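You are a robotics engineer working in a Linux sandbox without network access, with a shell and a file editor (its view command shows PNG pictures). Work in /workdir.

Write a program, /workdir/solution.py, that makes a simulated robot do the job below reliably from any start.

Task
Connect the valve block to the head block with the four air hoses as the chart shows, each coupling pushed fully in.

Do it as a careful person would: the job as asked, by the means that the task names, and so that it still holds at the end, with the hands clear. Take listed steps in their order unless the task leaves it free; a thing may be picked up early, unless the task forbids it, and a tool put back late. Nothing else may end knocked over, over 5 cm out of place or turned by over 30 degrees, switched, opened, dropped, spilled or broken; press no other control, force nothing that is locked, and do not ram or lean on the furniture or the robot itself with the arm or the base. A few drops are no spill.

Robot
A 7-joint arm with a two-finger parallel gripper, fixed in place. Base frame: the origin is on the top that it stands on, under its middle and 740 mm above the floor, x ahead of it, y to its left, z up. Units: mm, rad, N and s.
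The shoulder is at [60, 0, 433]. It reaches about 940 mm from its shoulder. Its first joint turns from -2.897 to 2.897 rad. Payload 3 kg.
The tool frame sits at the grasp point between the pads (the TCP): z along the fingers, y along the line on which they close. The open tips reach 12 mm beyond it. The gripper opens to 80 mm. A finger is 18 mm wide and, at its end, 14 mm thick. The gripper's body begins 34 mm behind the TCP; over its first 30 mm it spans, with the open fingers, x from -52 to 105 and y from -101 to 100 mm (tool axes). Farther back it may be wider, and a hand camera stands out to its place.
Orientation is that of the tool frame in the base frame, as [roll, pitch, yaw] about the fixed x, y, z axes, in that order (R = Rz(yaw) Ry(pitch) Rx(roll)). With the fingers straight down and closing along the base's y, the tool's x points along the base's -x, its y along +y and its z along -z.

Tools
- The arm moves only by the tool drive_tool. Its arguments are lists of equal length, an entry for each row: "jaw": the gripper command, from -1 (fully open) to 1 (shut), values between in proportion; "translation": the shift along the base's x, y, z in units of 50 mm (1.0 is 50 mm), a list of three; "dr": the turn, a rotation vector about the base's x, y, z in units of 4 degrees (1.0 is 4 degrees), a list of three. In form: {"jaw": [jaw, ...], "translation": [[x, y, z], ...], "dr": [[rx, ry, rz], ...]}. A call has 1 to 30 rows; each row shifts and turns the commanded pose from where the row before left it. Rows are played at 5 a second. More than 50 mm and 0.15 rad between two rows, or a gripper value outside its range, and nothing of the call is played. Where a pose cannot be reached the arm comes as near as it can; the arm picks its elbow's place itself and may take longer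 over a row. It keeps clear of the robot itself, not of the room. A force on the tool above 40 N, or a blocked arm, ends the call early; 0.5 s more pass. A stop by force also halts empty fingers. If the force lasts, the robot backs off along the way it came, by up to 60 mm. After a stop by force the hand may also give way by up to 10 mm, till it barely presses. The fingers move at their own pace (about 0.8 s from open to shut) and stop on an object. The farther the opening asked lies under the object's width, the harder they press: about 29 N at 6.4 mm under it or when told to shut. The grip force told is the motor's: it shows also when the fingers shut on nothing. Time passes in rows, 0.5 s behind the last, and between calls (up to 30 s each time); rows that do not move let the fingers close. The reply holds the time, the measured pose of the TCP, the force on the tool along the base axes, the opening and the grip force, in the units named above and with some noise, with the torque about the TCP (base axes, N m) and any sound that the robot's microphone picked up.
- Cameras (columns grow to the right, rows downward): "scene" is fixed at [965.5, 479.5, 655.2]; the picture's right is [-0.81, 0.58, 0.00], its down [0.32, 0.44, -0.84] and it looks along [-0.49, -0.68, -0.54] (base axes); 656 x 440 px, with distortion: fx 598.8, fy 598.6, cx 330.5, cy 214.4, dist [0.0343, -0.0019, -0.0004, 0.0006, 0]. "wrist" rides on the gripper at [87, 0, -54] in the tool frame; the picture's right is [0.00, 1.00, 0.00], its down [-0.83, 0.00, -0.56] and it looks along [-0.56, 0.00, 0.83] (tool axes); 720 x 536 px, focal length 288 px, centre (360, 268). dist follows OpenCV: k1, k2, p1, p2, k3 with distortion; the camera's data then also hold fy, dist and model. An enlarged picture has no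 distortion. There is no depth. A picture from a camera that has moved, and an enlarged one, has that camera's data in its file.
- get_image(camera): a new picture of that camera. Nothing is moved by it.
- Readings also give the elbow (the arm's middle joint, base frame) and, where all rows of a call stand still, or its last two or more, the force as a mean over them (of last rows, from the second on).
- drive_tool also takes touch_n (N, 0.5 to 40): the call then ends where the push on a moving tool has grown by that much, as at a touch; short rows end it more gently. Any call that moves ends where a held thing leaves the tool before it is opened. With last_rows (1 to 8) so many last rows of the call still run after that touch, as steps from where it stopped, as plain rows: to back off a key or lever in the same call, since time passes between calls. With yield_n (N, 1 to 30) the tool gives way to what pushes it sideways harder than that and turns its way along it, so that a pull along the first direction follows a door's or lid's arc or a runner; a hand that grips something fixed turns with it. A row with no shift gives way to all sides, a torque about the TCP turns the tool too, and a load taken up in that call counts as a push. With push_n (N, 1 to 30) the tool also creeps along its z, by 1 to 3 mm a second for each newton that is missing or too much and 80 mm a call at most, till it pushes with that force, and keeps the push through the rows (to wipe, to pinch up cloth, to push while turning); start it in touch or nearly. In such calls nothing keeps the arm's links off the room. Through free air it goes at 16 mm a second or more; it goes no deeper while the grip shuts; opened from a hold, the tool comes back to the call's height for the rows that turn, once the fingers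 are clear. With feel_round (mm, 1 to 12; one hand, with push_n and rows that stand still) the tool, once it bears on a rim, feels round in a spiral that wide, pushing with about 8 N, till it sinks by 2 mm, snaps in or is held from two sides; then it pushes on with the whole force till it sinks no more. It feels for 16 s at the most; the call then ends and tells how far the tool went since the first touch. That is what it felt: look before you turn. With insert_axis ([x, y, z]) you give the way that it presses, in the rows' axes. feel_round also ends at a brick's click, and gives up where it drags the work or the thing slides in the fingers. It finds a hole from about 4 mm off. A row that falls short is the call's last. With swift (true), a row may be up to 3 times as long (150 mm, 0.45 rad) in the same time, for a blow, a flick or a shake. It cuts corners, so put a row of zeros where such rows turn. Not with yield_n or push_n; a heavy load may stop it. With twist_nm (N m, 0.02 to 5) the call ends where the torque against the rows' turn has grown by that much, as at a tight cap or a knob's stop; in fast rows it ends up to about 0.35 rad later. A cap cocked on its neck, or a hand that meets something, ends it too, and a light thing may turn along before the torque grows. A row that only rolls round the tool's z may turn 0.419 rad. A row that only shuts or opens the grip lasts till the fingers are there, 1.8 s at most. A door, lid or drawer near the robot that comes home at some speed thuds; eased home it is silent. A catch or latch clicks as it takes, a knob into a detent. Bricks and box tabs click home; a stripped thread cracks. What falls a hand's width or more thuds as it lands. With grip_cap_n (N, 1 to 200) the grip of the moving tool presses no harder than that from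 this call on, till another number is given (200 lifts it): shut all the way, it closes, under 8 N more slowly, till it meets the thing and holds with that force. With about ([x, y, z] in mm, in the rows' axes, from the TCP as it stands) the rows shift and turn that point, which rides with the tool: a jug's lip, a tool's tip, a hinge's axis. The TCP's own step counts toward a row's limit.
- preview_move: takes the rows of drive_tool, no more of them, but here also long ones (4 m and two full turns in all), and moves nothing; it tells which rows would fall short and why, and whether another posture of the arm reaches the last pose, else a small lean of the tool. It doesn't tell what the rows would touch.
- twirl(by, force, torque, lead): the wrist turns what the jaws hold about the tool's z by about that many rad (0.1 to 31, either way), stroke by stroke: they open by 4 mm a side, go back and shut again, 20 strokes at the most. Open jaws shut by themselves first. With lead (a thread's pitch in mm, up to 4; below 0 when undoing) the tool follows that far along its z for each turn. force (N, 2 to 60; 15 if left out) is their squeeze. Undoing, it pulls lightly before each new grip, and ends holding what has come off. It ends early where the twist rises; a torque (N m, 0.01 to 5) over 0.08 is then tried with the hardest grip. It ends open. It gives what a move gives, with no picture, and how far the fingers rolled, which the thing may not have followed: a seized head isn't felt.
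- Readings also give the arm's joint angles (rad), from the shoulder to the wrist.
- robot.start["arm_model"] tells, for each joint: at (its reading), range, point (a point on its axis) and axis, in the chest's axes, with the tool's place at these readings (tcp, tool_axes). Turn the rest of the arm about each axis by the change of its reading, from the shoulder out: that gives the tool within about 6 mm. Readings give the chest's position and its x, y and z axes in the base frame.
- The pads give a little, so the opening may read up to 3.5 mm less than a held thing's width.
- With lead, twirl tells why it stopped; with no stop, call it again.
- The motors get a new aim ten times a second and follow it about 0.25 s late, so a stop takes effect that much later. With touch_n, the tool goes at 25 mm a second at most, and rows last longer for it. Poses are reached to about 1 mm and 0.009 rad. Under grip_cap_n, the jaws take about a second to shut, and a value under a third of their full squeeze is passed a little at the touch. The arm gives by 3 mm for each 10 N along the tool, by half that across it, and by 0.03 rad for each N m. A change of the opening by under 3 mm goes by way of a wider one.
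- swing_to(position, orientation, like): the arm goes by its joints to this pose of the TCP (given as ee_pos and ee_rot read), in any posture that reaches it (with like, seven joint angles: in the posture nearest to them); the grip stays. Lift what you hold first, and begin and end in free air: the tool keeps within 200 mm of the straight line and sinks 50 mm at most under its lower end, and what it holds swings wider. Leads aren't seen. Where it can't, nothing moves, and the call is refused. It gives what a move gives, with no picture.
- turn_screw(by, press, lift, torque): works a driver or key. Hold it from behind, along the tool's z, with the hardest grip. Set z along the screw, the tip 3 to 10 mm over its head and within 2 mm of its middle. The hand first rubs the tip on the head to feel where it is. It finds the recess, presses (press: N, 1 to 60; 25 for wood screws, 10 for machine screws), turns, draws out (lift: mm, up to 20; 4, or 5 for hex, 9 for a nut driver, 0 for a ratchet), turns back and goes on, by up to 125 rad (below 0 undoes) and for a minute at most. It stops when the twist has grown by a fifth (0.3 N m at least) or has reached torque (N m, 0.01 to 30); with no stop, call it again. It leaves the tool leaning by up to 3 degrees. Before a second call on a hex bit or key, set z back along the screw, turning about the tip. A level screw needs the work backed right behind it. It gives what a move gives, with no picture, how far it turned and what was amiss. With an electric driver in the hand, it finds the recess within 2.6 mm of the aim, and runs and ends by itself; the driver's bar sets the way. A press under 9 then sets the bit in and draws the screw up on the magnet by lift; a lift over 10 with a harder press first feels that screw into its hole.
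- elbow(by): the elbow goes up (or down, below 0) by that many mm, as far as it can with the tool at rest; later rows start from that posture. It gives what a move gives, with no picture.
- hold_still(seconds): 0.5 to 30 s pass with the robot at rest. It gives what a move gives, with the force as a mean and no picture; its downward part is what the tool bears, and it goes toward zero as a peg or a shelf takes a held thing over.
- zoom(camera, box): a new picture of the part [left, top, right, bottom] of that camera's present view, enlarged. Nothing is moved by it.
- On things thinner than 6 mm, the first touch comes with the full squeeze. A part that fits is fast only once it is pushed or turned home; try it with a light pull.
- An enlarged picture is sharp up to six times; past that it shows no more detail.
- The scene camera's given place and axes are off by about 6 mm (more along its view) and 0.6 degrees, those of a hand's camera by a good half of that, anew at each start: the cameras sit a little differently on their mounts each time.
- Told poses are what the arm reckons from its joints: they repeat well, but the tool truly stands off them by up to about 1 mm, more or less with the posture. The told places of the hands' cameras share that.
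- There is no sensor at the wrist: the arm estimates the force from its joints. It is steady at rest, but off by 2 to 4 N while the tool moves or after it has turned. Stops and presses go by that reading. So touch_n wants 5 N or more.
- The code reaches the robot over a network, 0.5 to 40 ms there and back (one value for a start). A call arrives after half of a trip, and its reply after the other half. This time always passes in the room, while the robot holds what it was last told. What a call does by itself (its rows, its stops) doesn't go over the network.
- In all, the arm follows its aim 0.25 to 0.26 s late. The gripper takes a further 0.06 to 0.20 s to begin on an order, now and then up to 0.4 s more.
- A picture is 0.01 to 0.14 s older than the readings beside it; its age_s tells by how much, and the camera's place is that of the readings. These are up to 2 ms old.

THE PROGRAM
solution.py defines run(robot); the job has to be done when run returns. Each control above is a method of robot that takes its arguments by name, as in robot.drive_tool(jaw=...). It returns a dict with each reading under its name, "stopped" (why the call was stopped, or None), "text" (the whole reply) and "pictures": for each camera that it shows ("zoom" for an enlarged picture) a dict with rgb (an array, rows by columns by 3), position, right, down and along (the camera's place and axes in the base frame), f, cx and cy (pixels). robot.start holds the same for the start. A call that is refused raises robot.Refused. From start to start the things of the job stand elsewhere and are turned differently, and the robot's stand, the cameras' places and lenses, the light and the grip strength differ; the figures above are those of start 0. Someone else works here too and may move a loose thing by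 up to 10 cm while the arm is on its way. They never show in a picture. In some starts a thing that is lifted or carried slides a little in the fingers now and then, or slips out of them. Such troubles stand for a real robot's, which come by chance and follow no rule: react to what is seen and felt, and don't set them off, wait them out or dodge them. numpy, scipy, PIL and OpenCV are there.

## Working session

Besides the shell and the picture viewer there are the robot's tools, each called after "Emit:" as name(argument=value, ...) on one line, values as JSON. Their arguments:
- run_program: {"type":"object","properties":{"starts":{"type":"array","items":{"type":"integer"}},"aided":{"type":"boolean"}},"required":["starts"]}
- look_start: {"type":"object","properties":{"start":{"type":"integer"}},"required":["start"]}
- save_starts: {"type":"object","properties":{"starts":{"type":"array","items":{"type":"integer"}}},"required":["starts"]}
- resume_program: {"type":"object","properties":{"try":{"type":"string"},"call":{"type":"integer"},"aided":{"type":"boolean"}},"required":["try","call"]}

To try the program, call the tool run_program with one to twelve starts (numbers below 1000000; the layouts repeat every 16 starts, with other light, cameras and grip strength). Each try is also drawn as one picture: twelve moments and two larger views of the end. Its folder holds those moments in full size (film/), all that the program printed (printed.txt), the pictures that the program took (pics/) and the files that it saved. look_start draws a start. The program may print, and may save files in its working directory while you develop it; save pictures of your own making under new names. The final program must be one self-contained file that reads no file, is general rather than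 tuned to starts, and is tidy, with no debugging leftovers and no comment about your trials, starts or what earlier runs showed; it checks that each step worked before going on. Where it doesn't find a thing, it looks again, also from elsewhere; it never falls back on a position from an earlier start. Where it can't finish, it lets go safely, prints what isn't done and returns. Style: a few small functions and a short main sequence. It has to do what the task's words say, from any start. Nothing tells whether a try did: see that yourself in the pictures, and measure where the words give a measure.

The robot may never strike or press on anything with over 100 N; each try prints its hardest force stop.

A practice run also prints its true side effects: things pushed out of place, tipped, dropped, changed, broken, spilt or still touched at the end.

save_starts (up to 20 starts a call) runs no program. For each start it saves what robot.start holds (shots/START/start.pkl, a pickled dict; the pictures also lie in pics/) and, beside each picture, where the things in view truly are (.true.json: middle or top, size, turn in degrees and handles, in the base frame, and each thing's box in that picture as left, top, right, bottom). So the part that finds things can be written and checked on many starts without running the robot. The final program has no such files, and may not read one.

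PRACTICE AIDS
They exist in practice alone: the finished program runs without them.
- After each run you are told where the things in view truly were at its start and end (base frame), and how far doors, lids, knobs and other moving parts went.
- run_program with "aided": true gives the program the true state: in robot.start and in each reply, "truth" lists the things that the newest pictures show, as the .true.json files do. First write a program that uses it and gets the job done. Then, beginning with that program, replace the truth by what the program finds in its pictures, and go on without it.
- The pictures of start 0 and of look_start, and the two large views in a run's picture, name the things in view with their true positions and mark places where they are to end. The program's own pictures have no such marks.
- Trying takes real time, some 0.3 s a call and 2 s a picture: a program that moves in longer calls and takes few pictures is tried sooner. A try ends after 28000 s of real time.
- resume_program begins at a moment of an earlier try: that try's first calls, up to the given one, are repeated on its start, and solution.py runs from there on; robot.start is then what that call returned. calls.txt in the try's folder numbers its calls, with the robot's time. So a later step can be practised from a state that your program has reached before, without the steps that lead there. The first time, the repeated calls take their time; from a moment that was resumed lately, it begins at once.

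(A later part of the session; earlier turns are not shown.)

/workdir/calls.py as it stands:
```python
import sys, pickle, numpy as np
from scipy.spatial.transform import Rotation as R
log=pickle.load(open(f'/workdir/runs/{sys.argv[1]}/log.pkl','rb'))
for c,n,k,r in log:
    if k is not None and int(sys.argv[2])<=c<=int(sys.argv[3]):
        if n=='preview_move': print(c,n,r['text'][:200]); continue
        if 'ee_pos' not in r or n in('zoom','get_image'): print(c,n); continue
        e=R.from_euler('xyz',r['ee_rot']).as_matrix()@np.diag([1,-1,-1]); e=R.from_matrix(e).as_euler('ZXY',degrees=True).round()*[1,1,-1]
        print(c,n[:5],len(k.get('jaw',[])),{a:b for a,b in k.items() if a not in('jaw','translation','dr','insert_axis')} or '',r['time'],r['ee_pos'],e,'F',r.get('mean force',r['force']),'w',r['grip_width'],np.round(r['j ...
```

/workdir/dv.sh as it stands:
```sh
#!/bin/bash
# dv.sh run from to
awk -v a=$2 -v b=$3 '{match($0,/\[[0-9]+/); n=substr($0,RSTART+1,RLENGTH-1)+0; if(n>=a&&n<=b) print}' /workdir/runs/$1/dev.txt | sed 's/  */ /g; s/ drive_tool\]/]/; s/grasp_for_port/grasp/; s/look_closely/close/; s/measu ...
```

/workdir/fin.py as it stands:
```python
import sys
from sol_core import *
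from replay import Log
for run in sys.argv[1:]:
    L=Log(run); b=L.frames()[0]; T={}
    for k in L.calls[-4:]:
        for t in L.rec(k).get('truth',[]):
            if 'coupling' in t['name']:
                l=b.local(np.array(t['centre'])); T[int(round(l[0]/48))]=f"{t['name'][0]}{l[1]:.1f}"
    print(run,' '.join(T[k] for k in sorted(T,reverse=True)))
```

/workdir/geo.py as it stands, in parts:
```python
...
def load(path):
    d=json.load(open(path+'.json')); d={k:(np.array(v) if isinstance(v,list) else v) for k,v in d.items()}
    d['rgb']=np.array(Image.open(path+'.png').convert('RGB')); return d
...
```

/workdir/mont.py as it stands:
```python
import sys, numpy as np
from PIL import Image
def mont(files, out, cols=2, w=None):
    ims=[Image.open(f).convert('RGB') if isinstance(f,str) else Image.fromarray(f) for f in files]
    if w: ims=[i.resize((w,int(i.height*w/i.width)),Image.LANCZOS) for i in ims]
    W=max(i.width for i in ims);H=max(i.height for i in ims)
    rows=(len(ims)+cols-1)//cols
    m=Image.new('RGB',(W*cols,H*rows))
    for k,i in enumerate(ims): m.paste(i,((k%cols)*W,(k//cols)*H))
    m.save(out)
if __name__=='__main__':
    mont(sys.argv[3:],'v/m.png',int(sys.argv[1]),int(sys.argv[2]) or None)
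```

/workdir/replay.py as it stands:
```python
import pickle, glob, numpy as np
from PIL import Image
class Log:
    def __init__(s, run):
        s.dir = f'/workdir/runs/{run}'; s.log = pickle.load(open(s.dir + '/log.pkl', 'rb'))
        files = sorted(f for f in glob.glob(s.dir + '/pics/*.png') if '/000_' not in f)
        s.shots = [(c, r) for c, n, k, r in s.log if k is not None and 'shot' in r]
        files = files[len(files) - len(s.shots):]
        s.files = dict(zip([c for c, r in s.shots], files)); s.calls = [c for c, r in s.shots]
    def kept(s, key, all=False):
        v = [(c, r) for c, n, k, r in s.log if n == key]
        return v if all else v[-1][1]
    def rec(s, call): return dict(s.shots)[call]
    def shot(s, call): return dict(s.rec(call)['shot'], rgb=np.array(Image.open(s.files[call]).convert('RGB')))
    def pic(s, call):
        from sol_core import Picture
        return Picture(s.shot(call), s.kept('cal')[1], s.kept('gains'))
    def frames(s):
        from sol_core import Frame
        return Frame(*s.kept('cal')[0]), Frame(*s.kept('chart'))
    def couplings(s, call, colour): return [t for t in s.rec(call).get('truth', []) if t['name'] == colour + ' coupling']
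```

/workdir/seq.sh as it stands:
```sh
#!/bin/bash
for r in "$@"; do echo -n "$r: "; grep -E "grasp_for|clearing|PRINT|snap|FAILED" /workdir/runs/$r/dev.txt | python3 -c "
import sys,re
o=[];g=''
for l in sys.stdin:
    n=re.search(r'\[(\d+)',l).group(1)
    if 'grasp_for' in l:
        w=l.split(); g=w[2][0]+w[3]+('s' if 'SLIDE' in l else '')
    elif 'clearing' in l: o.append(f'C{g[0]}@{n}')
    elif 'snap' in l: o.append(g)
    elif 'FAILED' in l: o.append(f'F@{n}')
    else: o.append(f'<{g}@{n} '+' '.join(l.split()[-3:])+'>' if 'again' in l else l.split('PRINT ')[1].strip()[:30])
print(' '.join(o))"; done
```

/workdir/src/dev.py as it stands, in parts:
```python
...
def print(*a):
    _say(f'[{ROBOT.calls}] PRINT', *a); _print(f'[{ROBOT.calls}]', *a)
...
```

Emit:
run_program(starts=[13,9,4,14,15,8], aided=true)

```text
start 13: the program ran to its end; ended at 668 s after 470 calls; force stops 1, the hardest at 40 N; side effects: none; picture: runs/030_start13/film.png
truly, at the start (base frame, mm): red hose middle [490.0, -168.0, 4.0]; red coupling middle [758.0, -160.0, 8.0], turned 94.0 degrees; red coupling middle [223.0, -146.0, 8.0], turned 80.0 degrees; blue hose middle [355.0, -258.0, 4.0]; blue coupling middle [589.0, -265.0, 8.0], turned 88.0 degrees; blue coupling middle [121.0, -249.0, 8.0], turned 88.0 degrees; yellow hose middle [495.0, -18.0, 4.0]; yellow coupling middle [743.0, -30.0, 8.0], turned 87.0 degrees; yellow coupling middle [246.0, -6.0, 8.0], turned 87.0 degrees; green hose middle [304.0, -197.0, 4.0]; green coupling middle [517.0, -218.0, 8.0], turned 84.0 degrees; green coupling middle [91.0, -173.0, 8.0], turned 85.0 degrees; hose chart middle [423.0, -418.0, 133.0], turned -179.0 degrees
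truly, at the end (base frame, mm): red hose middle [405.0, 62.0, 13.0]; red coupling middle [572.0, -53.0, 25.0], turned 2.0 degrees; red coupling middle [236.0, -53.0, 26.0], turned 180.0 degrees; blue hose middle [425.0, 65.0, 18.0]; blue coupling middle [524.0, -53.0, 26.0], turned 0.0 degrees; blue coupling middle [332.0, -53.0, 26.0], turned -180.0 degrees; yellow hose middle [334.0, 58.0, 13.0]; yellow coupling middle [476.0, -53.0, 26.0], turned 0.0 degrees; yellow coupling middle [188.0, -53.0, 26.0], turned 179.0 degrees; green hose middle [357.0, 58.0, 18.0]; green coupling middle [428.0, -53.0, 26.0], turned 0.0 degrees; green coupling middle [284.0, -53.0, 26.0], turned -180.0 degrees; hose chart middle [423.0, -418.0, 133.0], turned -179.0 degrees
[94] Trying again: the yellow coupling has not latched yet
[244] Trying again: a pose is out of reach
[470] All four hoses are connected.

start 9: the program ran to its end; ended at 668 s after 450 calls; force stops 0; side effects: none; picture: runs/030_start9/film.png
truly, at the start (base frame, mm): red hose middle [425.0, 188.0, 4.0]; red coupling middle [600.0, 393.0, 8.0], turned 139.0 degrees; red coupling middle [255.0, -19.0, 8.0], turned 144.0 degrees; blue hose middle [638.0, 177.0, 4.0]; blue coupling middle [825.0, 318.0, 8.0], turned 127.0 degrees; blue coupling middle [451.0, 37.0, 8.0], turned 127.0 degrees; yellow hose middle [382.0, 349.0, 4.0]; yellow coupling middle [557.0, 526.0, 8.0], turned 135.0 degrees; yellow coupling middle [208.0, 171.0, 8.0], turned 135.0 degrees; green hose middle [381.0, 100.0, 6.0]; green coupling middle [555.0, 222.0, 8.0], turned 130.0 degrees; green coupling middle [188.0, 11.0, 8.0], turned 110.0 degrees
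truly, at the end (base frame, mm): red hose middle [280.0, 367.0, 13.0]; red coupling middle [477.0, 402.0, 26.0], turned 45.0 degrees; red coupling middle [240.0, 165.0, 26.0], turned -135.0 degrees; blue hose middle [294.0, 386.0, 21.0]; blue coupling middle [443.0, 369.0, 26.0], turned -135.0 degrees; blue coupling middle [308.0, 233.0, 26.0], turned 45.0 degrees; yellow hose middle [230.0, 313.0, 12.0]; yellow coupling middle [409.0, 334.0, 26.0], turned 45.0 degrees; yellow coupling middle [206.0, 131.0, 26.0], turned -136.0 degrees; green hose middle [246.0, 328.0, 16.0]; green coupling middle [375.0, 301.0, 26.0], turned 45.0 degrees; green coupling middle [274.0, 199.0, 26.0], turned -135.0 degrees; hose chart middle [642.0, 7.0, 133.0], turned -136.0 degrees
[450] All four hoses are connected.

start 4: the program ran to its end; ended at 547 s after 364 calls; force stops 1, the hardest at 40 N; side effects: none; picture: runs/030_start4/film.png
truly, at the start (base frame, mm): red hose middle [510.0, -130.0, 4.0]; red coupling middle [779.0, -115.0, 8.0], turned 93.0 degrees; red coupling middle [241.0, -142.0, 8.0], turned 93.0 degrees; blue hose middle [589.0, -189.0, 4.0]; blue coupling middle [821.0, -162.0, 8.0], turned 96.0 degrees; blue coupling middle [356.0, -214.0, 8.0], turned 96.0 degrees; yellow hose middle [562.0, -86.0, 4.0]; yellow coupling middle [810.0, -78.0, 8.0], turned 92.0 degrees; yellow coupling middle [313.0, -96.0, 8.0], turned 92.0 degrees; green hose middle [459.0, -139.0, 16.0]; green coupling middle [638.0, -39.0, 56.0], turned 130.0 degrees; green coupling middle [255.0, -182.0, 8.0], turned 91.0 degrees; hose chart middle [479.0, -392.0, 133.0], turned 174.0 degrees; pack of hose clips middle [85.0, -450.0, 20.0], turned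 174.0 degrees
truly, at the end (base frame, mm): red hose middle [505.0, 112.0, 16.0]; red coupling middle [672.0, -2.0, 26.0], turned 1.0 degrees; red coupling middle [336.0, -3.0, 26.0], turned -180.0 degrees; blue hose middle [525.0, 115.0, 20.0]; blue coupling middle [624.0, -3.0, 26.0], turned 1.0 degrees; blue coupling middle [432.0, -3.0, 26.0], turned -180.0 degrees; yellow hose middle [436.0, 109.0, 15.0]; yellow coupling middle [576.0, -3.0, 26.0], turned 0.0 degrees; yellow coupling middle [288.0, -3.0, 26.0], turned 180.0 degrees; green hose middle [452.0, 107.0, 13.0]; green coupling middle [528.0, -2.0, 26.0], turned -1.0 degrees; green coupling middle [384.0, -3.0, 26.0], turned 180.0 degrees; hose chart middle [479.0, -392.0, 133.0], turned 174.0 degrees
[364] All four hoses are connected.

start 14: the program ran to its end; ended at 670 s after 431 calls; force stops 0; side effects: none; picture: runs/030_start14/film.png
truly, at the start (base frame, mm): red hose middle [463.0, -136.0, 6.0]; red coupling middle [724.0, -192.0, 8.0], turned -110.0 degrees; red coupling middle [196.0, -128.0, 9.0], turned -87.0 degrees; blue hose middle [438.0, -285.0, 4.0]; blue coupling middle [672.0, -289.0, 8.0], turned 89.0 degrees; blue coupling middle [205.0, -279.0, 8.0], turned 89.0 degrees; yellow hose middle [555.0, -156.0, 4.0]; yellow coupling middle [803.0, -146.0, 8.0], turned 91.0 degrees; yellow coupling middle [308.0, -145.0, 8.0], turned 79.0 degrees; green hose middle [479.0, -229.0, 4.0]; green coupling middle [693.0, -222.0, 8.0], turned 91.0 degrees; green coupling middle [265.0, -232.0, 8.0], turned 91.0 degrees; hose chart middle [516.0, -438.0, 133.0], turned -174.0 degrees; pack of hose clips middle [85.0, -500.0, 20.0], turned 174.0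 degrees
truly, at the end (base frame, mm): red hose middle [506.0, 62.0, 14.0]; red coupling middle [672.0, -52.0, 26.0], turned 180.0 degrees; red coupling middle [336.0, -53.0, 26.0], turned 0.0 degrees; blue hose middle [525.0, 65.0, 17.0]; blue coupling middle [624.0, -53.0, 26.0], turned 0.0 degrees; blue coupling middle [432.0, -53.0, 26.0], turned -179.0 degrees; yellow hose middle [438.0, 59.0, 14.0]; yellow coupling middle [576.0, -53.0, 26.0], turned 0.0 degrees; yellow coupling middle [288.0, -53.0, 26.0], turned 180.0 degrees; green hose middle [461.0, 59.0, 20.0]; green coupling middle [528.0, -53.0, 26.0], turned 0.0 degrees; green coupling middle [384.0, -53.0, 26.0], turned -180.0 degrees; hose chart middle [516.0, -438.0, 133.0], turned -174.0 degrees
[38] Trying again: there is no room to take the red hose
[50] Trying again: there is no room to take the red hose
[74] Trying again: the hand met something on its way down
[93] Trying again: the hand met something on its way down
[431] All four hoses are connected.

start 15: the program ran to its end; ended at 1180 s after 746 calls; force stops 1, the hardest at 40 N; side effects: none; picture: runs/030_start15/film.png
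truly, at the start (base frame, mm): red hose middle [466.0, 175.0, 6.0]; red coupling middle [657.0, 363.0, 8.0], turned 130.0 degrees; red coupling middle [274.0, -10.0, 12.0], turned 137.0 degrees; blue hose middle [486.0, 75.0, 4.0]; blue coupling middle [646.0, 245.0, 8.0], turned 137.0 degrees; blue coupling middle [324.0, -94.0, 8.0], turned 137.0 degrees; yellow hose middle [376.0, 171.0, 4.0]; yellow coupling middle [566.0, 333.0, 8.0], turned 131.0 degrees; yellow coupling middle [188.0, 9.0, 8.0], turned 131.0 degrees; green hose middle [380.0, 71.0, 8.0]; green coupling middle [574.0, 142.0, 9.0], turned 88.0 degrees; green coupling middle [207.0, -52.0, 9.0], turned 120.0 degrees; hose chart middle [591.0, -21.0, 133.0], turned -138.0 degrees
truly, at the end (base frame, mm): red hose middle [283.0, 367.0, 11.0]; red coupling middle [477.0, 402.0, 26.0], turned 45.0 degrees; red coupling middle [239.0, 165.0, 26.0], turned -135.0 degrees; blue hose middle [295.0, 386.0, 18.0]; blue coupling middle [443.0, 368.0, 26.0], turned 45.0 degrees; blue coupling middle [307.0, 233.0, 26.0], turned -135.0 degrees; yellow hose middle [229.0, 313.0, 15.0]; yellow coupling middle [409.0, 334.0, 26.0], turned -135.0 degrees; yellow coupling middle [206.0, 131.0, 26.0], turned 45.0 degrees; green hose middle [325.0, 227.0, 21.0]; green coupling middle [309.0, 74.0, 8.0], turned -144.0 degrees; green coupling middle [375.0, 301.0, 26.0], turned 46.0 degrees; hose chart middle [591.0, -21.0, 133.0], turned -138.0 degrees
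[52] Trying again: the hand met something on its way down
[300] Trying again: the green coupling has slipped
[387] Trying again: a pose is out of reach
[420] Trying again: a pose is out of reach
[451] Trying again: a pose is out of reach
[479] Trying again: a pose is out of reach
[579] Trying again: stopped in row 5: the held thing left the tool; the commanded pose is now the measured one
[608] Trying again: a pose is out of reach
[639] Trying again: a pose is out of reach
[668] Trying again: a pose is out of reach
[701] Trying again: a pose is out of reach
[732] Trying again: a pose is out of reach
[746] Not connected: green.

start 8: the program ran to its end; ended at 640 s after 409 calls; force stops 0; side effects: none; picture: runs/030_start8/film.png
truly, at the start (base frame, mm): red hose middle [567.0, -1.0, 4.0]; red coupling middle [817.0, -67.0, 8.0], turned 58.0 degrees; red coupling middle [306.0, -35.0, 8.0], turned 107.0 degrees; blue hose middle [582.0, -250.0, 7.0]; blue coupling middle [815.0, -235.0, 8.0], turned 91.0 degrees; blue coupling middle [348.0, -272.0, 8.0], turned 94.0 degrees; yellow hose middle [467.0, -151.0, 4.0]; yellow coupling middle [716.0, -150.0, 8.0], turned 90.0 degrees; yellow coupling middle [218.0, -153.0, 8.0], turned 90.0 degrees; green hose middle [602.0, -255.0, 4.0]; green coupling middle [814.0, -282.0, 8.0], turned 88.0 degrees; green coupling middle [394.0, -209.0, 8.0], turned 79.0 degrees
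truly, at the end (base frame, mm): red hose middle [506.0, 60.0, 11.0]; red coupling middle [672.0, -53.0, 26.0], turned 0.0 degrees; red coupling middle [336.0, -53.0, 26.0], turned 180.0 degrees; blue hose middle [532.0, 65.0, 19.0]; blue coupling middle [624.0, -53.0, 26.0], turned -180.0 degrees; blue coupling middle [432.0, -53.0, 26.0], turned 1.0 degrees; yellow hose middle [439.0, 58.0, 13.0]; yellow coupling middle [576.0, -53.0, 26.0], turned 0.0 degrees; yellow coupling middle [288.0, -53.0, 26.0], turned 180.0 degrees; green hose middle [457.0, 58.0, 19.0]; green coupling middle [528.0, -53.0, 26.0], turned 0.0 degrees; green coupling middle [384.0, -53.0, 26.0], turned -180.0 degrees; hose chart middle [518.0, -407.0, 133.0], turned -177.0 degrees
[200] Trying again: the yellow coupling has not latched yet
[409] All four hoses are connected.
```

```bash
cd /workdir; ./seq.sh $(ls runs | grep ^030); python3 fin.py $(ls runs | grep ^030)
```

```text
030_start13: F@92 <y7@94 not latched yet> y7 y2 Cr@166 r6 <r0@244 out of reach> r0 Cg@296 g5 g3 b4 b1 All four hoses are connected.
030_start14: <r6@38 the red hose> <r6@50 the red hose> <r6@74 its way down> Cr@88 <r6@93 its way down> r0 Cr@142 r6 y7s y2 b4 b1 g5 g3 All four hoses are connected.
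030_start15: Cy@47 <y7@52 its way down> Cy@66 y7 y2 r6 r0 Cg@259 <g3@300 coupling has slipped> g3 Cg@352 <g5@387 out of reach> <g5@420 out of reach> <g5@451 out of reach> <g5@479 out of reach> b4 b1 <g5@579 the measured one> <g5@608 out of reach> <g5@639 out of reach> <g5@668 out of reach> <g5@701 out of reach> <g5@732 out of reach> Not connected: green.
030_start4: g3 g5 Cy@112 y7 y2 r6 r0s b4 b1 All four hoses are connected.
030_start8: Cr@39 r6 r0 y7 F@198 <y2@200 not latched yet> y2 Cb@237 b4 b1s g5 g3 All four hoses are connected.
030_start9: Cy@48 y7 y2 Cg@155 r6 r0 g5 g3 Cb@327 Cb@354 b4 b1 All four hoses are connected.
030_start13 r34.6 b34.5 y34.4 g34.4 b34.2 g34.1 r34.0 y34.0
030_start14 r35.0 b34.0 y34.0 g34.0 b34.0 g34.1 r34.1 y34.1
030_start15 r34.7 b34.6 y34.6 g35.2 b35.2 g-78.8 y34.3
030_start4 r34.9 b33.8 y33.8 g34.8 b33.7 g33.7 r33.6 y33.6
030_start8 r33.3 b33.3 y33.3 g33.4 b33.4 g33.4 r33.4 y33.4
030_start9 r34.0 b34.7 y33.9 g34.6 b33.9 g33.8 r33.8 y33.8
```

```bash
cd /workdir && grep -H "its limit" runs/030*/dev.txt | cut -c1-150; ./dv.sh 030_start13 70 125 150; echo; ./dv.sh 030_start13 215 246 170; echo;  ./dv.sh 030_start15 365 390 200; echo; ./dv.sh 030_start8 190 200
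```

```text
runs/030_start13/dev.txt:   [119 drive_tool] stopped in row 4: the force on the tool passed its limit at 40 N (the readings are from after the stop)
runs/030_start15/dev.txt:   [159 drive_tool] stopped in row 3: the force on the tool passed its limit at 40 N (the readings are from after the stop)
runs/030_start4/dev.txt:   [63 drive_tool] stopped in row 3: the force on the tool passed its limit at 40 N (the readings are from after the stop)
[72] least_lean: 7 41
[76] hold: [13. 11.5] 7.9 q0.99 truth [14.1 -0. 11.2] tilt 86
[87] least_lean: 7 41
 [89] REACH: row 3 (row 3: the arm would meet the robot's body; short by 4.0 mm and 0.0 rad)
 [90] REACH: row 1 (row 1: the arm would meet the robot's body; short by 4.0 mm and 0.0 rad)
 [91] REACH: row 1 (row 1: the arm would meet the robot's body; short by 4.0 mm and 0.0 rad)
 [92] stopped in row 14: touch
[92] push_home: FAILED 2.0
[94] PRINT Trying again: the yellow coupling has not latched yet
[106] over: r -156,-58,9 h168 p4, 381,-72,9 h6 p4 | y -187,38,32 h267 p0, 214,116,9 h342 p4 | g 136,-131,8 h354 p0, -290,-85,9 h174 p0 | b -261,-162,9
 [114] heard: snap; stopped in row 8: touch
 [119] stopped in row 4: the force on the tool passed its limit at 40 N (the readings are from after the stop)

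[226] over: r 232,-107,12 h309 p-16 | y | g 135,-130,9 h354 p0, -293,-86,9 h174 p4 | b -260,-161,9 h177 p0, 209,-178,9 h0 p4 chart [40. -234.]
[227] grasp: red 0 [4. 4.3] 16.0 open 27
[233] close: 230,-105,13 h312 p-24 q0.69 err [0.1 -1.1 0.3] 13 tilt 67
[234] grasp: red 0 [3.4 4.8] 24.0 open 27
 [241] REACH: row 15 (row 15: joint 4 at its end (1 is at the shoulder); short by 12.0 mm and 0.017 rad)
[244] PRINT Trying again: a pose is out of reach
 [245] stopped in row 11: touch

[372] over: r | y | g -180,-62,9 h195 p0 | b 193,-133,8 h0 p0, -268,-211,9 h189 p4 chart [-20. -249.]
[373] grasp: green 5 [-0.7 6.1] 7.0 open 21
[378] close: -179,-63,8 h196 p-1 q0.56 err [0.4 -0.3 0. ] -1 tilt 90
[379] grasp: green 5 [-0.9 7.1] 7.8 open 21
 [385] REACH: row 8 (row 8: the arm would meet the robot's body; short by 8.0 mm and 0.017 rad)
[387] PRINT Trying again: a pose is out of reach

[193] hold: [12.2 4.1] 3.1 q0.98 truth [14. 0.6 4.5] tilt 90
[198] push_home: FAILED 2.0
[200] PRINT Trying again: the yellow coupling has not latched yet
```

```bash
cd /workdir && python3 calls.py 030_start13 91 94;python3 calls.py 030_start13 108 121; echo; python3 calls.py 030_start15 155 163; echo;  python3 calls.py 030_start4 58 65; echo; python3 calls.py 030_start8 196 200; echo; python3 calls.py 030_start13 239 242;  python3 calls.py 030_start15 383 387
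```

```text
91 drive 2  76.0 [201.7, -23.6, 37.2] [-90. -41.   0.] F [1.6, 2.2, 1.6] w 14.4 
92 drive 16 {'touch_n': 27} 79.3 [197.3, -37.0, 35.5] [-90. -41.  -0.] F [-4.3, -7.1, -4.9] w 14.4 
93 drive 1  80.7 [197.3, -37.0, 35.4] [-90. -41.   0.] F [-2.16, -0.49, -1.38] w 27.4 
94 drive 3  81.9 [235.1, -35.0, 78.1] [-90. -41.  -0.] F [-1.6, 0.6, -0.4] w 27.4 
108 drive 6  97.9 [357.5, -45.9, 119.3] [-90. -41.   1.] F [-1.9, 1.5, -0.2] w 27.4 
109 drive 7  99.9 [237.6, -32.5, 78.5] [-90. -41.   1.] F [-2.6, -1.5, -1.9] w 27.4 
110 drive 2  100.8 [236.4, -34.1, 77.5] [-90. -41.   0.] F [-2.1, -1.2, -0.4] w 27.4 
111 drive 10 {'touch_n': 12} 103.5 [198.7, -34.5, 36.0] [-90. -41.  -0.] F [1.0, 0.8, -0.7] w 27.4 
112 drive 1 {'touch_n': 12} 104.2 [197.9, -35.0, 35.3] [-90. -41.  -0.] F [-1.6, -0.5, 0.1] w 27.4 
113 drive 1  105.2 [197.7, -34.9, 35.3] [-90. -41.  -0.] F [-1.83, -0.15, 0.29] w 14.4 
114 drive 9 {'touch_n': 27} 107.3 [196.4, -36.8, 35.5] [-89. -41.  -1.] F [-0.5, 1.9, 1.0] w 14.4 
115 drive 5  108.8 [196.5, -36.7, 35.3] [-90. -41.  -0.] F [-1.57, -8.28, 0.96] w 14.4 
116 drive 1  109.5 [196.4, -37.0, 35.6] [-89. -41.  -1.] F [-0.3, 12.0, 2.3] w 14.4 
117 drive 1  110.9 [196.4, -36.9, 35.4] [-89. -41.  -1.] F [0.0, 0.71, 0.9] w 27.4 
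118 drive 3  112.0 [232.2, -40.3, 76.9] [-89. -41.  -1.] F [1.5, -0.5, 0.0] w 27.4 
119 drive 7  113.2 [295.1, -54.0, 78.2] [-89. -41.  -1.] F [0.1, 1.0, 0.1] w 27.4 
120 drive 11  116.0 [551.1, -12.5, 329.9] [-90.  -0.  25.] F [0.7, 0.5, 1.8] w 27.4 
121 get_image

155 drive 4  238.9 [409.9, 334.5, 35.5] [-45.  -0.  -7.] F [0.22, 0.47, 0.32] w 14.7 
156 drive 4  240.2 [409.9, 334.5, 35.5] [-45.   0.  -7.] F [3.85, -1.64, -0.21] w 14.7 
157 drive 1  240.9 [409.9, 334.4, 35.6] [-45.   0.  -7.] F [-9.3, 10.1, 0.6] w 14.5 
158 drive 1  242.8 [409.8, 334.4, 35.5] [-45.   0.  -7.] F [1.02, 1.48, -0.28] w 26.7 
159 drive 3  243.7 [410.7, 331.4, 46.2] [-45.  -0.  -7.] F [1.4, 1.8, 0.1] w 26.7 
160 drive 5  245.2 [410.0, 330.9, 170.4] [-45.   0.  -7.] F [1.2, 0.0, -0.5] w 26.7 
161 swing 0 {'position': [401.5907941019458, 412.8835524733521, 330.0], 'like': [0.87961170124396, 0.3, 0.0, 2.1, 0.0, 1.0, -1.4757475613852584], 'orientation': [3.141592653589793, -0.43633231299858233, -0.7862333909605748]} 247.9 [401.4, 413.0, 330.2] [-45.  -0.  25.] F [3.8, 1.1, 0.3] w 26.7 
162 drive 2  248.8 [401.6, 413.0, 330.1] [-45.  -0.  25.] F [3.4, 0.7, 0.4] w 26.7 
163 get_image

58 drive 4  77.9 [527.7, 3.9, 30.9] [-90.  -0. -18.] F [-0.25, 7.97, 0.87] w 14.8 
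59 drive 3  79.0 [527.7, 3.9, 30.9] [-90.  -0. -18.] F [0.23, 3.96, 0.52] w 14.8 
60 drive 4  80.3 [527.7, 3.9, 30.8] [-90.  -0. -17.] F [0.01, 1.05, 0.43] w 14.8 
61 drive 1  81.0 [527.5, 3.8, 31.0] [-89.  -0. -18.] F [1.8, 20.5, 2.0] w 14.8 
62 drive 1  82.8 [527.5, 3.9, 30.8] [-89.  -0. -18.] F [-0.27, 0.67, 0.11] w 27.0 
63 drive 3  83.8 [526.7, -6.1, 48.4] [-90.  -0. -18.] F [-0.7, 0.8, -0.5] w 27.0 
64 drive 5  85.3 [525.3, -6.0, 169.5] [-90.  -0. -18.] F [0.5, -0.1, 0.1] w 27.0 
65 swing 0 {'position': [630.8296766664918, 80.04029734839116, 330.0], 'like': [0.13930923199777986, 0.3, 0.0, 2.1, 0.0, 1.0, -1.4307815081165085], 'orientation': [3.1415926535897927, -0.43633231299858233, -1.571501913475505]} 88.5 [631.0, 80.0, 329.7] [-90.  -0.  25.] F [0.2, -0.4, -1.8] w 27.0 

196 drive 2  296.0 [577.0, -21.2, 29.0] [-90.   0.   3.] F [-0.7, -0.6, 1.1] w 14.4 
197 drive 2  296.9 [577.2, -22.9, 30.1] [-90.   0.   3.] F [0.5, 0.3, 0.5] w 14.4 
198 drive 16 {'touch_n': 27} 300.6 [576.6, -36.9, 29.8] [-90.  -0.   3.] F [-4.6, 11.5, -0.09] w 14.4 
199 drive 1  302.1 [576.6, -36.9, 29.7] [-90.  -0.   3.] F [-1.21, 1.99, -0.56] w 26.6 
200 drive 4  303.4 [577.7, -38.9, 90.0] [-90.  -0.   3.] F [-0.8, -0.3, -0.7] w 26.6 

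239 drive 4  292.5 [606.3, -190.1, 71.9] [-49.   0.   0.] F [0.9, 1.9, 0.7] w 14.9 
240 preview_move every row is in reach
241 drive 15 {'touch_n': 15} 307.4 [373.2, 1.1, 259.6] [-46.  -0.  23.] F [0.1, -1.3, -1.2] w 14.9 
242 drive 1 {'touch_n': 10} 308.1 [373.2, 1.1, 259.6] [-46.  -0.  23.] F [0.16, 0.06, -0.16] w 14.9 
383 drive 4  609.2 [287.3, 77.4, 68.9] [-119.   -0.    7.] F [0.7, 0.4, 0.5] w 15.0 
384 preview_move every row is in reach
385 drive 11 {'touch_n': 15} 617.2 [255.4, 199.8, 206.4] [-99.  -0.   8.] F [0.7, 0.0, -0.4] w 15.0 
386 drive 1 {'touch_n': 10} 617.9 [255.5, 199.8, 206.3] [-99.  -0.   8.] F [-0.79, -0.22, -0.42] w 15.0 
387 drive 10  620.4 [287.5, 77.5, 74.1] [-118.    0.    7.] F [0.2, 0.7, 1.9] w 15.0 
```

```bash
cd /workdir && ./dv.sh 030_start15 275 302 170; python3 calls.py 030_start15 287 301; ./dv.sh 030_start14 36 160 250; python3 - <<'E'
import pickle,glob,numpy as np
P=[]
for f in glob.glob('/workdir/runs/0[13][0-9]*/log.pkl'):
    L=[x for x in pickle.load(open(f,'rb')) if x[1]=='drive_tool']
    for i,x in enumerate(L):
        if 'snap' in x[3]['text'] and i+1<len(L):
            d=np.array(L[i+1][2]['translation'][0]); 
            if np.linalg.norm(d)==0: continue
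            d/=np.linalg.norm(d)
            P.append(max(-np.dot(y[3]['force'],d) for y in L[i+1:i+4]))
print(np.sort(P).round(0))
E
```

```text
[279] over: r | y | g 122,-3,56 h246 p8 | b -268,-211,8 h192 p0, 193,-134,9 h3 p4 chart [-22. -248.]
[280] grasp: green 3 [5.8 5.5] -8.0 open 27
[285] close: 123,-2,57 h245 p17 q0.83 err [0.8 -0. -0.3] 10 tilt 107
[286] grasp: green 3 [5.7 1.4] -17.1 open 27
[300] PRINT Trying again: the green coupling has slipped
 [301] stopped in row 11: touch
287 drive 2  445.7 [452.2, 333.3, 114.3] [-70.  -0.  -0.] F [-0.3, -0.2, -0.3] w 26.5 
288 drive 10 {'touch_n': 12} 448.4 [452.8, 333.6, 59.4] [-70.  -0.  -0.] F [1.4, -0.8, 0.4] w 26.5 
289 drive 1  449.5 [452.8, 333.6, 59.2] [-70.  -0.   0.] F [0.73, -0.84, -0.84] w 15.0 
290 drive 4  450.8 [451.9, 333.3, 114.3] [-70.  -0.  -0.] F [1.0, 0.3, -1.2] w 15.0 
291 preview_move every row is in reach
292 preview_move every row is in reach
293 drive 6  452.5 [344.5, 332.1, 91.1] [-45.   0. -17.] F [0.3, 0.7, -2.0] w 15.0 
294 drive 12 {'touch_n': 16} 455.6 [345.1, 331.7, 30.1] [-45.   0. -17.] F [-0.3, -0.5, 2.9] w 15.0 
295 zoom
296 drive 2 {'touch_n': 10} 460.4 [357.7, 318.5, 88.4] [-45.   0. -17.] F [-0.2, 0.0, -2.0] w 15.0 
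297 preview_move every row is in reach
298 drive 30  467.0 [223.7, 95.5, 540.5] [46.  0. -0.] F [1.2, -0.19, -1.97] w 15.0 
299 drive 1  467.7 [223.7, 95.5, 540.5] [46.  0. -0.] F [1.29, 0.0, -2.19] w 15.0 
300 drive 27  473.6 [453.7, 333.2, 119.8] [46.  0. -0.] F [1.6, 0.3, -1.4] w 15.0 
301 drive 18 {'touch_n': 8} 476.6 [453.7, 333.6, 70.3] [46.  0. -0.] F [-0.5, -0.5, 1.3] w 15.0 
[38] over: r 242,-105,9 h339 p0, -288,-40,9 h183 p4 | y 323,-60,8 h3 p-0, -173,-57,9 h168 p4 | g -217,-144,10 h180 p4, 211,-135,10 h3 p4 | b 190,-201,9 h360 p0, -278,-191,9 h177 p4 chart [25. -256.]
[38] grasp: red 6 none
[38] PRINT Trying again: there is no room to take the red hose
[50] over: r 244,-106,9 h342 p4, -286,-40,11 h183 p4 | y -172,-56,10 h168 p4, 323,-60,9 h3 p4 | g -217,-144,9 h180 p4, 212,-136,8 h3 p-0 | b -278,-191,9 h177 p4, 191,-201,9 h360 p4 chart [24. -255.]
[50] grasp: red 6 none
[50] PRINT Trying again: there is no room to take the red hose
[62] over: r 244,-106,8 h339 p0, -285,-40,12 h183 p8 | y 324,-60,8 h3 p-0, -174,-57,9 h168 p4 | g 211,-135,9 h3 p4, -217,-144,10 h180 p0 | b 191,-203,9 h357 p-4, -276,-189,11 h177 p0 chart [25. -257.]
[63] grasp: red 6 [-12. 9.6] 178.4 open 34
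[69] close: -281,-41,11 h182 p3 q0.62 err [0. 0.1 1.7] -1 tilt 94
[70] grasp: red 6 [11.8 6. ] 4.2 open 34
 [74] REACH: row 8 (row 8: the arm would meet the robot's body; short by 6.0 mm and 0.0 rad)
[74] PRINT Trying again: the hand met something on its way down
[87] over: r 243,-105,8 h342 p0, -291,-41,9 h183 p4 | y 324,-61,8 h360 p0, -172,-57,9 h168 p4 | g 212,-136,8 h360 p0, -217,-144,9 h180 p0 | b -279,-191,9 h177 p4, 191,-203,9 h357 p-4 chart [25. -257.]
[87] grasp: red 6 none
[88] clearing_move: [-246. -39. 13.] lift 50 to [-165. -90. 13.]
 [93] REACH: row 4 (row 4: joint 4, 6 at its end (1 is at the shoulder); short by 5.0 mm and 0.0 rad)
[93] PRINT Trying again: the hand met something on its way down
[106] over: r -283,-39,15 h180 p8, 244,-106,8 h339 p0 | y -172,-56,10 h168 p4, 324,-60,8 h3 p-0 | g 212,-136,8 h360 p0, -215,-143,13 h180 p4 | b 190,-202,9 h360 p4, -275,-189,12 h177 p4 chart [22. -255.]
[107] grasp: red 0 [14.1 5.2] -10.0 open 21
[112] close: 243,-105,8 h341 p1 q0.88 err [-1.7 -0.3 0.4] 1 tilt 91
[113] grasp: red 0 [13.1 5.8] -1.3 open 21
[122] hold: [13.9 5.2] -0.6 q1.08 truth [14.4 -0.6 5.2] tilt 89
 [125] heard: snap
[141] over: r -221,-45,14 h171 p0 | y 323,-61,8 h3 p-0, -173,-65,12 h174 p4 | g -215,-144,11 h180 p4, 211,-135,9 h3 p4 | b 190,-202,9 h360 p4, -278,-191,9 h177 p4 chart [25. -257.]
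[141] grasp: red 6 none
[142] clearing_move: [-120. -60. 24.] lift 65 to [267. -49. 24.]
 [151] stopped in row 13: touch
 [155] heard: thud
[-1.  2.  4.  4.  4.  4.  4.  4.  5.  5.  5.  5.  5.  5.  5.  5.  5.  5.
  5.  5.  5.  5.  5.  6.  6.  6.  6.  6.  6.  6.  6.  6.  6.  6.  6.  6.
  6.  6.  6.  6.  7.  7.  7.  7.  7.  7.  7.  7.  7.  7.  7.  7.  7.  7.
  7.  7.  7.  7.  7.  7.  7.  7.  7.  7.  7.  7.  7.  7.  7.  7.  7.  7.
  7.  7.  7.  7.  7.  8.  8.  8.  8.  8.  8.  8.  8.  8.  8.  8.  8.  8.
  8.  8.  8.  8.  8.  8.  8.  8.  8.  8.  8.  8.  8.  8.  8.  8.  8.  8.
  8.  8.  8.  8.  8.  8.  8.  8.  8.  8.  8.  8.  8.  8.  9.  9.  9.  9.
  9.  9.  9.  9.  9.  9.  9.  9.  9.  9.  9.  9.  9.  9.  9.  9.  9.  9.
  9.  9.  9.  9.  9.  9. 10. 10. 10. 10. 10. 10.]
```

```bash
cd /workdir && cat top.py | head -30; python3 top.py 3 520 030_start15 285 295; cp v/m.png v/a.png; python3 top.py 3 520 030_start14 36 139 140; ./dv.sh 030_start14 150 185 200;  python3 calls.py 030_start14 147 156; python3 -c "
import cv2,numpy as np
a=cv2.imread('v/a.png');b=cv2.imread('v/m.png');print(a.shape,b.shape)
w=max(a.shape[1],b.shape[1])
cv2.imwrite('v/m.png',np.vstack([np.pad(x,((0,0),(0,w-x.shape[1]),(0,0))) for x in (a,b)]))"
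```

```text
import sys
from sol_core import *
from replay import Log
from mont import mont
ims=[]
for a in sys.argv[3:]:
    if 'start' in a: L=Log(a); b=L.frames()[0]; sc=[c for c,_ in L.kept('scene',True)]; name=a[9:]; continue
    for c in (sc if a=='all' else [min(sc,key=lambda c:abs(c-int(a)))]):
        k=[x for x in L.calls if x<=c][-4]; w=int(sys.argv[2])
        im=L.pic(k).flat(b.at(40,-30,20),-b.u,b.n,370,250,740/w); im=np.uint8((im*(75/np.median(im))).clip(0,255)).copy()
        cv2.putText(im,f'{name}:{c}',(4,14),0,.5,(255,255,255),1); ims.append(im)
mont(ims,'v/m.png',int(sys.argv[1]))
 [151] stopped in row 13: touch
 [155] heard: thud
[164] over: r 171,-134,10 h288 p-8 | y 329,-62,8 h6 p0, -166,-129,9 h195 p4 | g -217,-146,9 h180 p4, 212,-167,8 h348 p0 | b -276,-191,10 h177 p4, 192,-204,9 h357 p-4 chart [25. -257.]
[165] grasp: red 6 [4.5 4.3] 8.0 open 27
[169] close: 170,-130,11 h291 p-15 q0.77 err [-1.5 -0.4 0.2] 3 tilt 75
[170] grasp: red 6 [4. 4.2] 15.2 open 27
[176] least_lean: 6 6
[181] hold: [4.6 4. ] 14.9 q0.88 truth [5. -0.6 4.5] tilt 91
[182] least_lean: 6 6
147 drive 10 {'touch_n': 12} 230.4 [358.5, -146.2, 24.2] [-139.    0.  -10.] F [0.2, 2.3, -0.4] w 30.7 
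148 drive 1  232.0 [358.8, -146.7, 24.2] [-139.    0.  -10.] F [0.43, 1.97, -0.91] w 5.3 
149 drive 30 {'touch_n': 12} 244.3 [577.7, -146.6, 88.2] [-142.    0.  -10.] F [-1.6, -1.3, -1.0] w 5.3 
150 drive 16 {'touch_n': 12} 251.2 [735.9, -142.0, 88.4] [-145.   -0.  -10.] F [-0.4, -0.6, 1.5] w 5.3 
151 drive 13 {'touch_n': 8} 254.8 [736.8, -142.9, 20.0] [-145.    0.  -10.] F [0.3, 2.4, 2.3] w 5.3 
152 drive 1  255.7 [735.5, -142.3, 18.7] [-145.    0.  -10.] F [0.75, 2.67, 0.92] w 27.4 
153 drive 4  257.0 [725.1, -148.5, 87.8] [-145.    0.  -10.] F [1.7, 1.5, -1.8] w 27.4 
154 drive 4  258.5 [725.5, -149.1, 169.5] [-145.    0.  -10.] F [0.4, 1.5, -0.9] w 27.4 
155 drive 10  261.0 [641.4, 37.7, 329.4] [-90.   0.  25.] F [2.5, 1.2, 0.8] w 27.4 
156 get_image
(353, 1563, 3) (353, 1563, 3)
```

View /workdir/v/m.png

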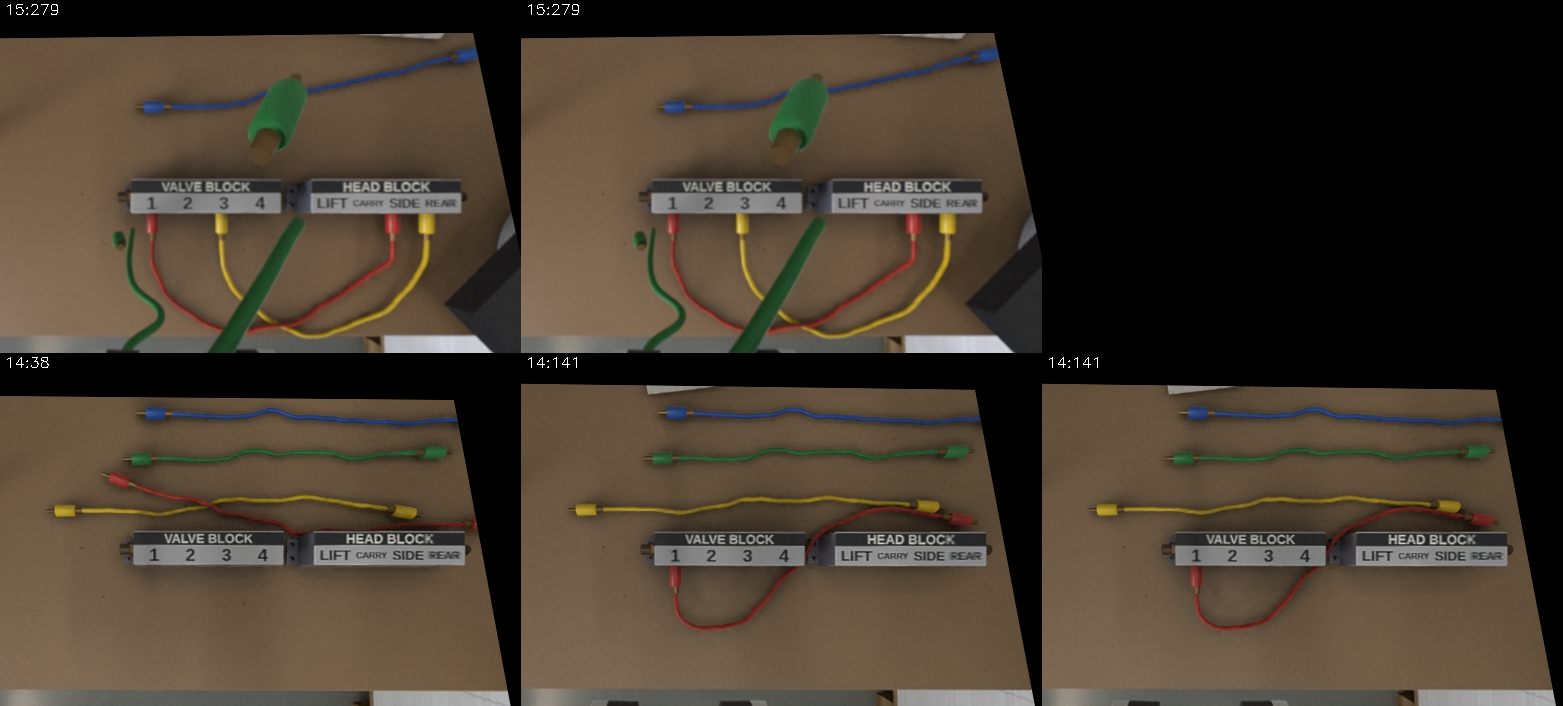

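```bash
cd /workdir && ./dv.sh 030_start15 255 275 230; python3 calls.py 030_start15 260 279; cat > raw.py <<'E'
import sys,cv2,numpy as np
from replay import Log
from mont import mont
L=Log(sys.argv[3]); w=int(sys.argv[2]); ims=[]
for a in sys.argv[4:]:
    if 'start' in a: L=Log(a); continue
    k=min(L.calls,key=lambda c:abs(c-int(a))); im=L.pic(k).shot['rgb']
    im=cv2.resize(np.uint8((im*min(2,90/np.median(im))).clip(0,255)),(w,w*im.shape[0]//im.shape[1]),interpolation=cv2.INTER_AREA)
    cv2.putText(im,str(k),(4,14),0,.5,(255,255,255),1); ims.append(im)
mont(ims,'v/m.png',int(sys.argv[1]))
E
python3 raw.py 3 500 030_start15 271 273 275 278 285 295
```

```text
[255] close: -217,-59,12 h203 p-23 q0.40 err [1.2 -1.3 -0.8] 8 tilt 67
[255] grasp: green 5 none
[259] clearing_move: [-111. -10. 60.] lift 75 to [4. -87. 60.]
 [273] heard: thud
260 drive 24  401.6 [310.4, 166.7, 170.3] [-98.  -0.  -0.] F [-0.4, -1.4, 0.5] w 17.0 
261 drive 4  402.9 [295.0, 158.4, 114.9] [-98.  -0.  -0.] F [-1.5, -0.2, 1.2] w 17.0 
262 drive 2  403.8 [295.1, 156.0, 115.8] [-98.   0.   0.] F [-0.5, -1.2, 0.5] w 17.0 
263 drive 2  404.7 [295.5, 157.1, 114.7] [-98.   0.   0.] F [0.1, -1.3, 0.4] w 17.0 
264 drive 10 {'touch_n': 12} 407.4 [294.1, 156.9, 59.6] [-98.   0.  -0.] F [-1.9, -0.3, 1.1] w 17.0 
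265 drive 1  409.1 [294.0, 156.9, 59.3] [-98.   0.  -0.] F [-2.25, -0.32, 1.24] w 5.5 
266 drive 22 {'touch_n': 12} 418.3 [430.1, 183.2, 134.2] [-135.    0.   -0.] F [-0.6, 2.0, -1.9] w 5.8 
267 drive 20 {'touch_n': 8} 423.6 [429.5, 183.6, 14.9] [-135.    0.   -0.] F [-0.2, -1.2, 2.1] w 5.5 
268 drive 1  424.5 [429.4, 183.5, 14.9] [-135.    0.   -0.] F [0.36, -1.43, 1.72] w 26.5 
269 drive 4  425.8 [430.2, 183.3, 88.5] [-135.    0.   -1.] F [1.5, -0.6, -1.5] w 26.5 
270 drive 4  427.1 [429.2, 183.5, 168.6] [-135.    0.   -0.] F [0.1, -1.3, 0.1] w 26.5 
271 drive 14  430.4 [423.0, 409.6, 328.7] [-45.   0.  25.] F [2.4, -0.9, -0.5] w 26.7 
272 get_image
273 drive 7  432.4 [282.1, 239.9, 328.4] [-45.   0.  25.] F [2.2, -0.2, -0.3] w 26.5 
274 get_image
275 drive 5  433.9 [416.1, 232.9, 328.8] [-45.   0.  25.] F [2.5, -0.2, -0.1] w 26.5 
276 get_image
277 drive 5  435.5 [479.2, 297.2, 328.7] [-45.   0.  48.] F [4.1, -0.3, 1.1] w 26.5 
278 get_image
279 drive 7  439.5 [458.2, 334.5, 168.8] [-45.   0.  -0.] F [1.3, 0.3, 0.3] w 26.5 
```

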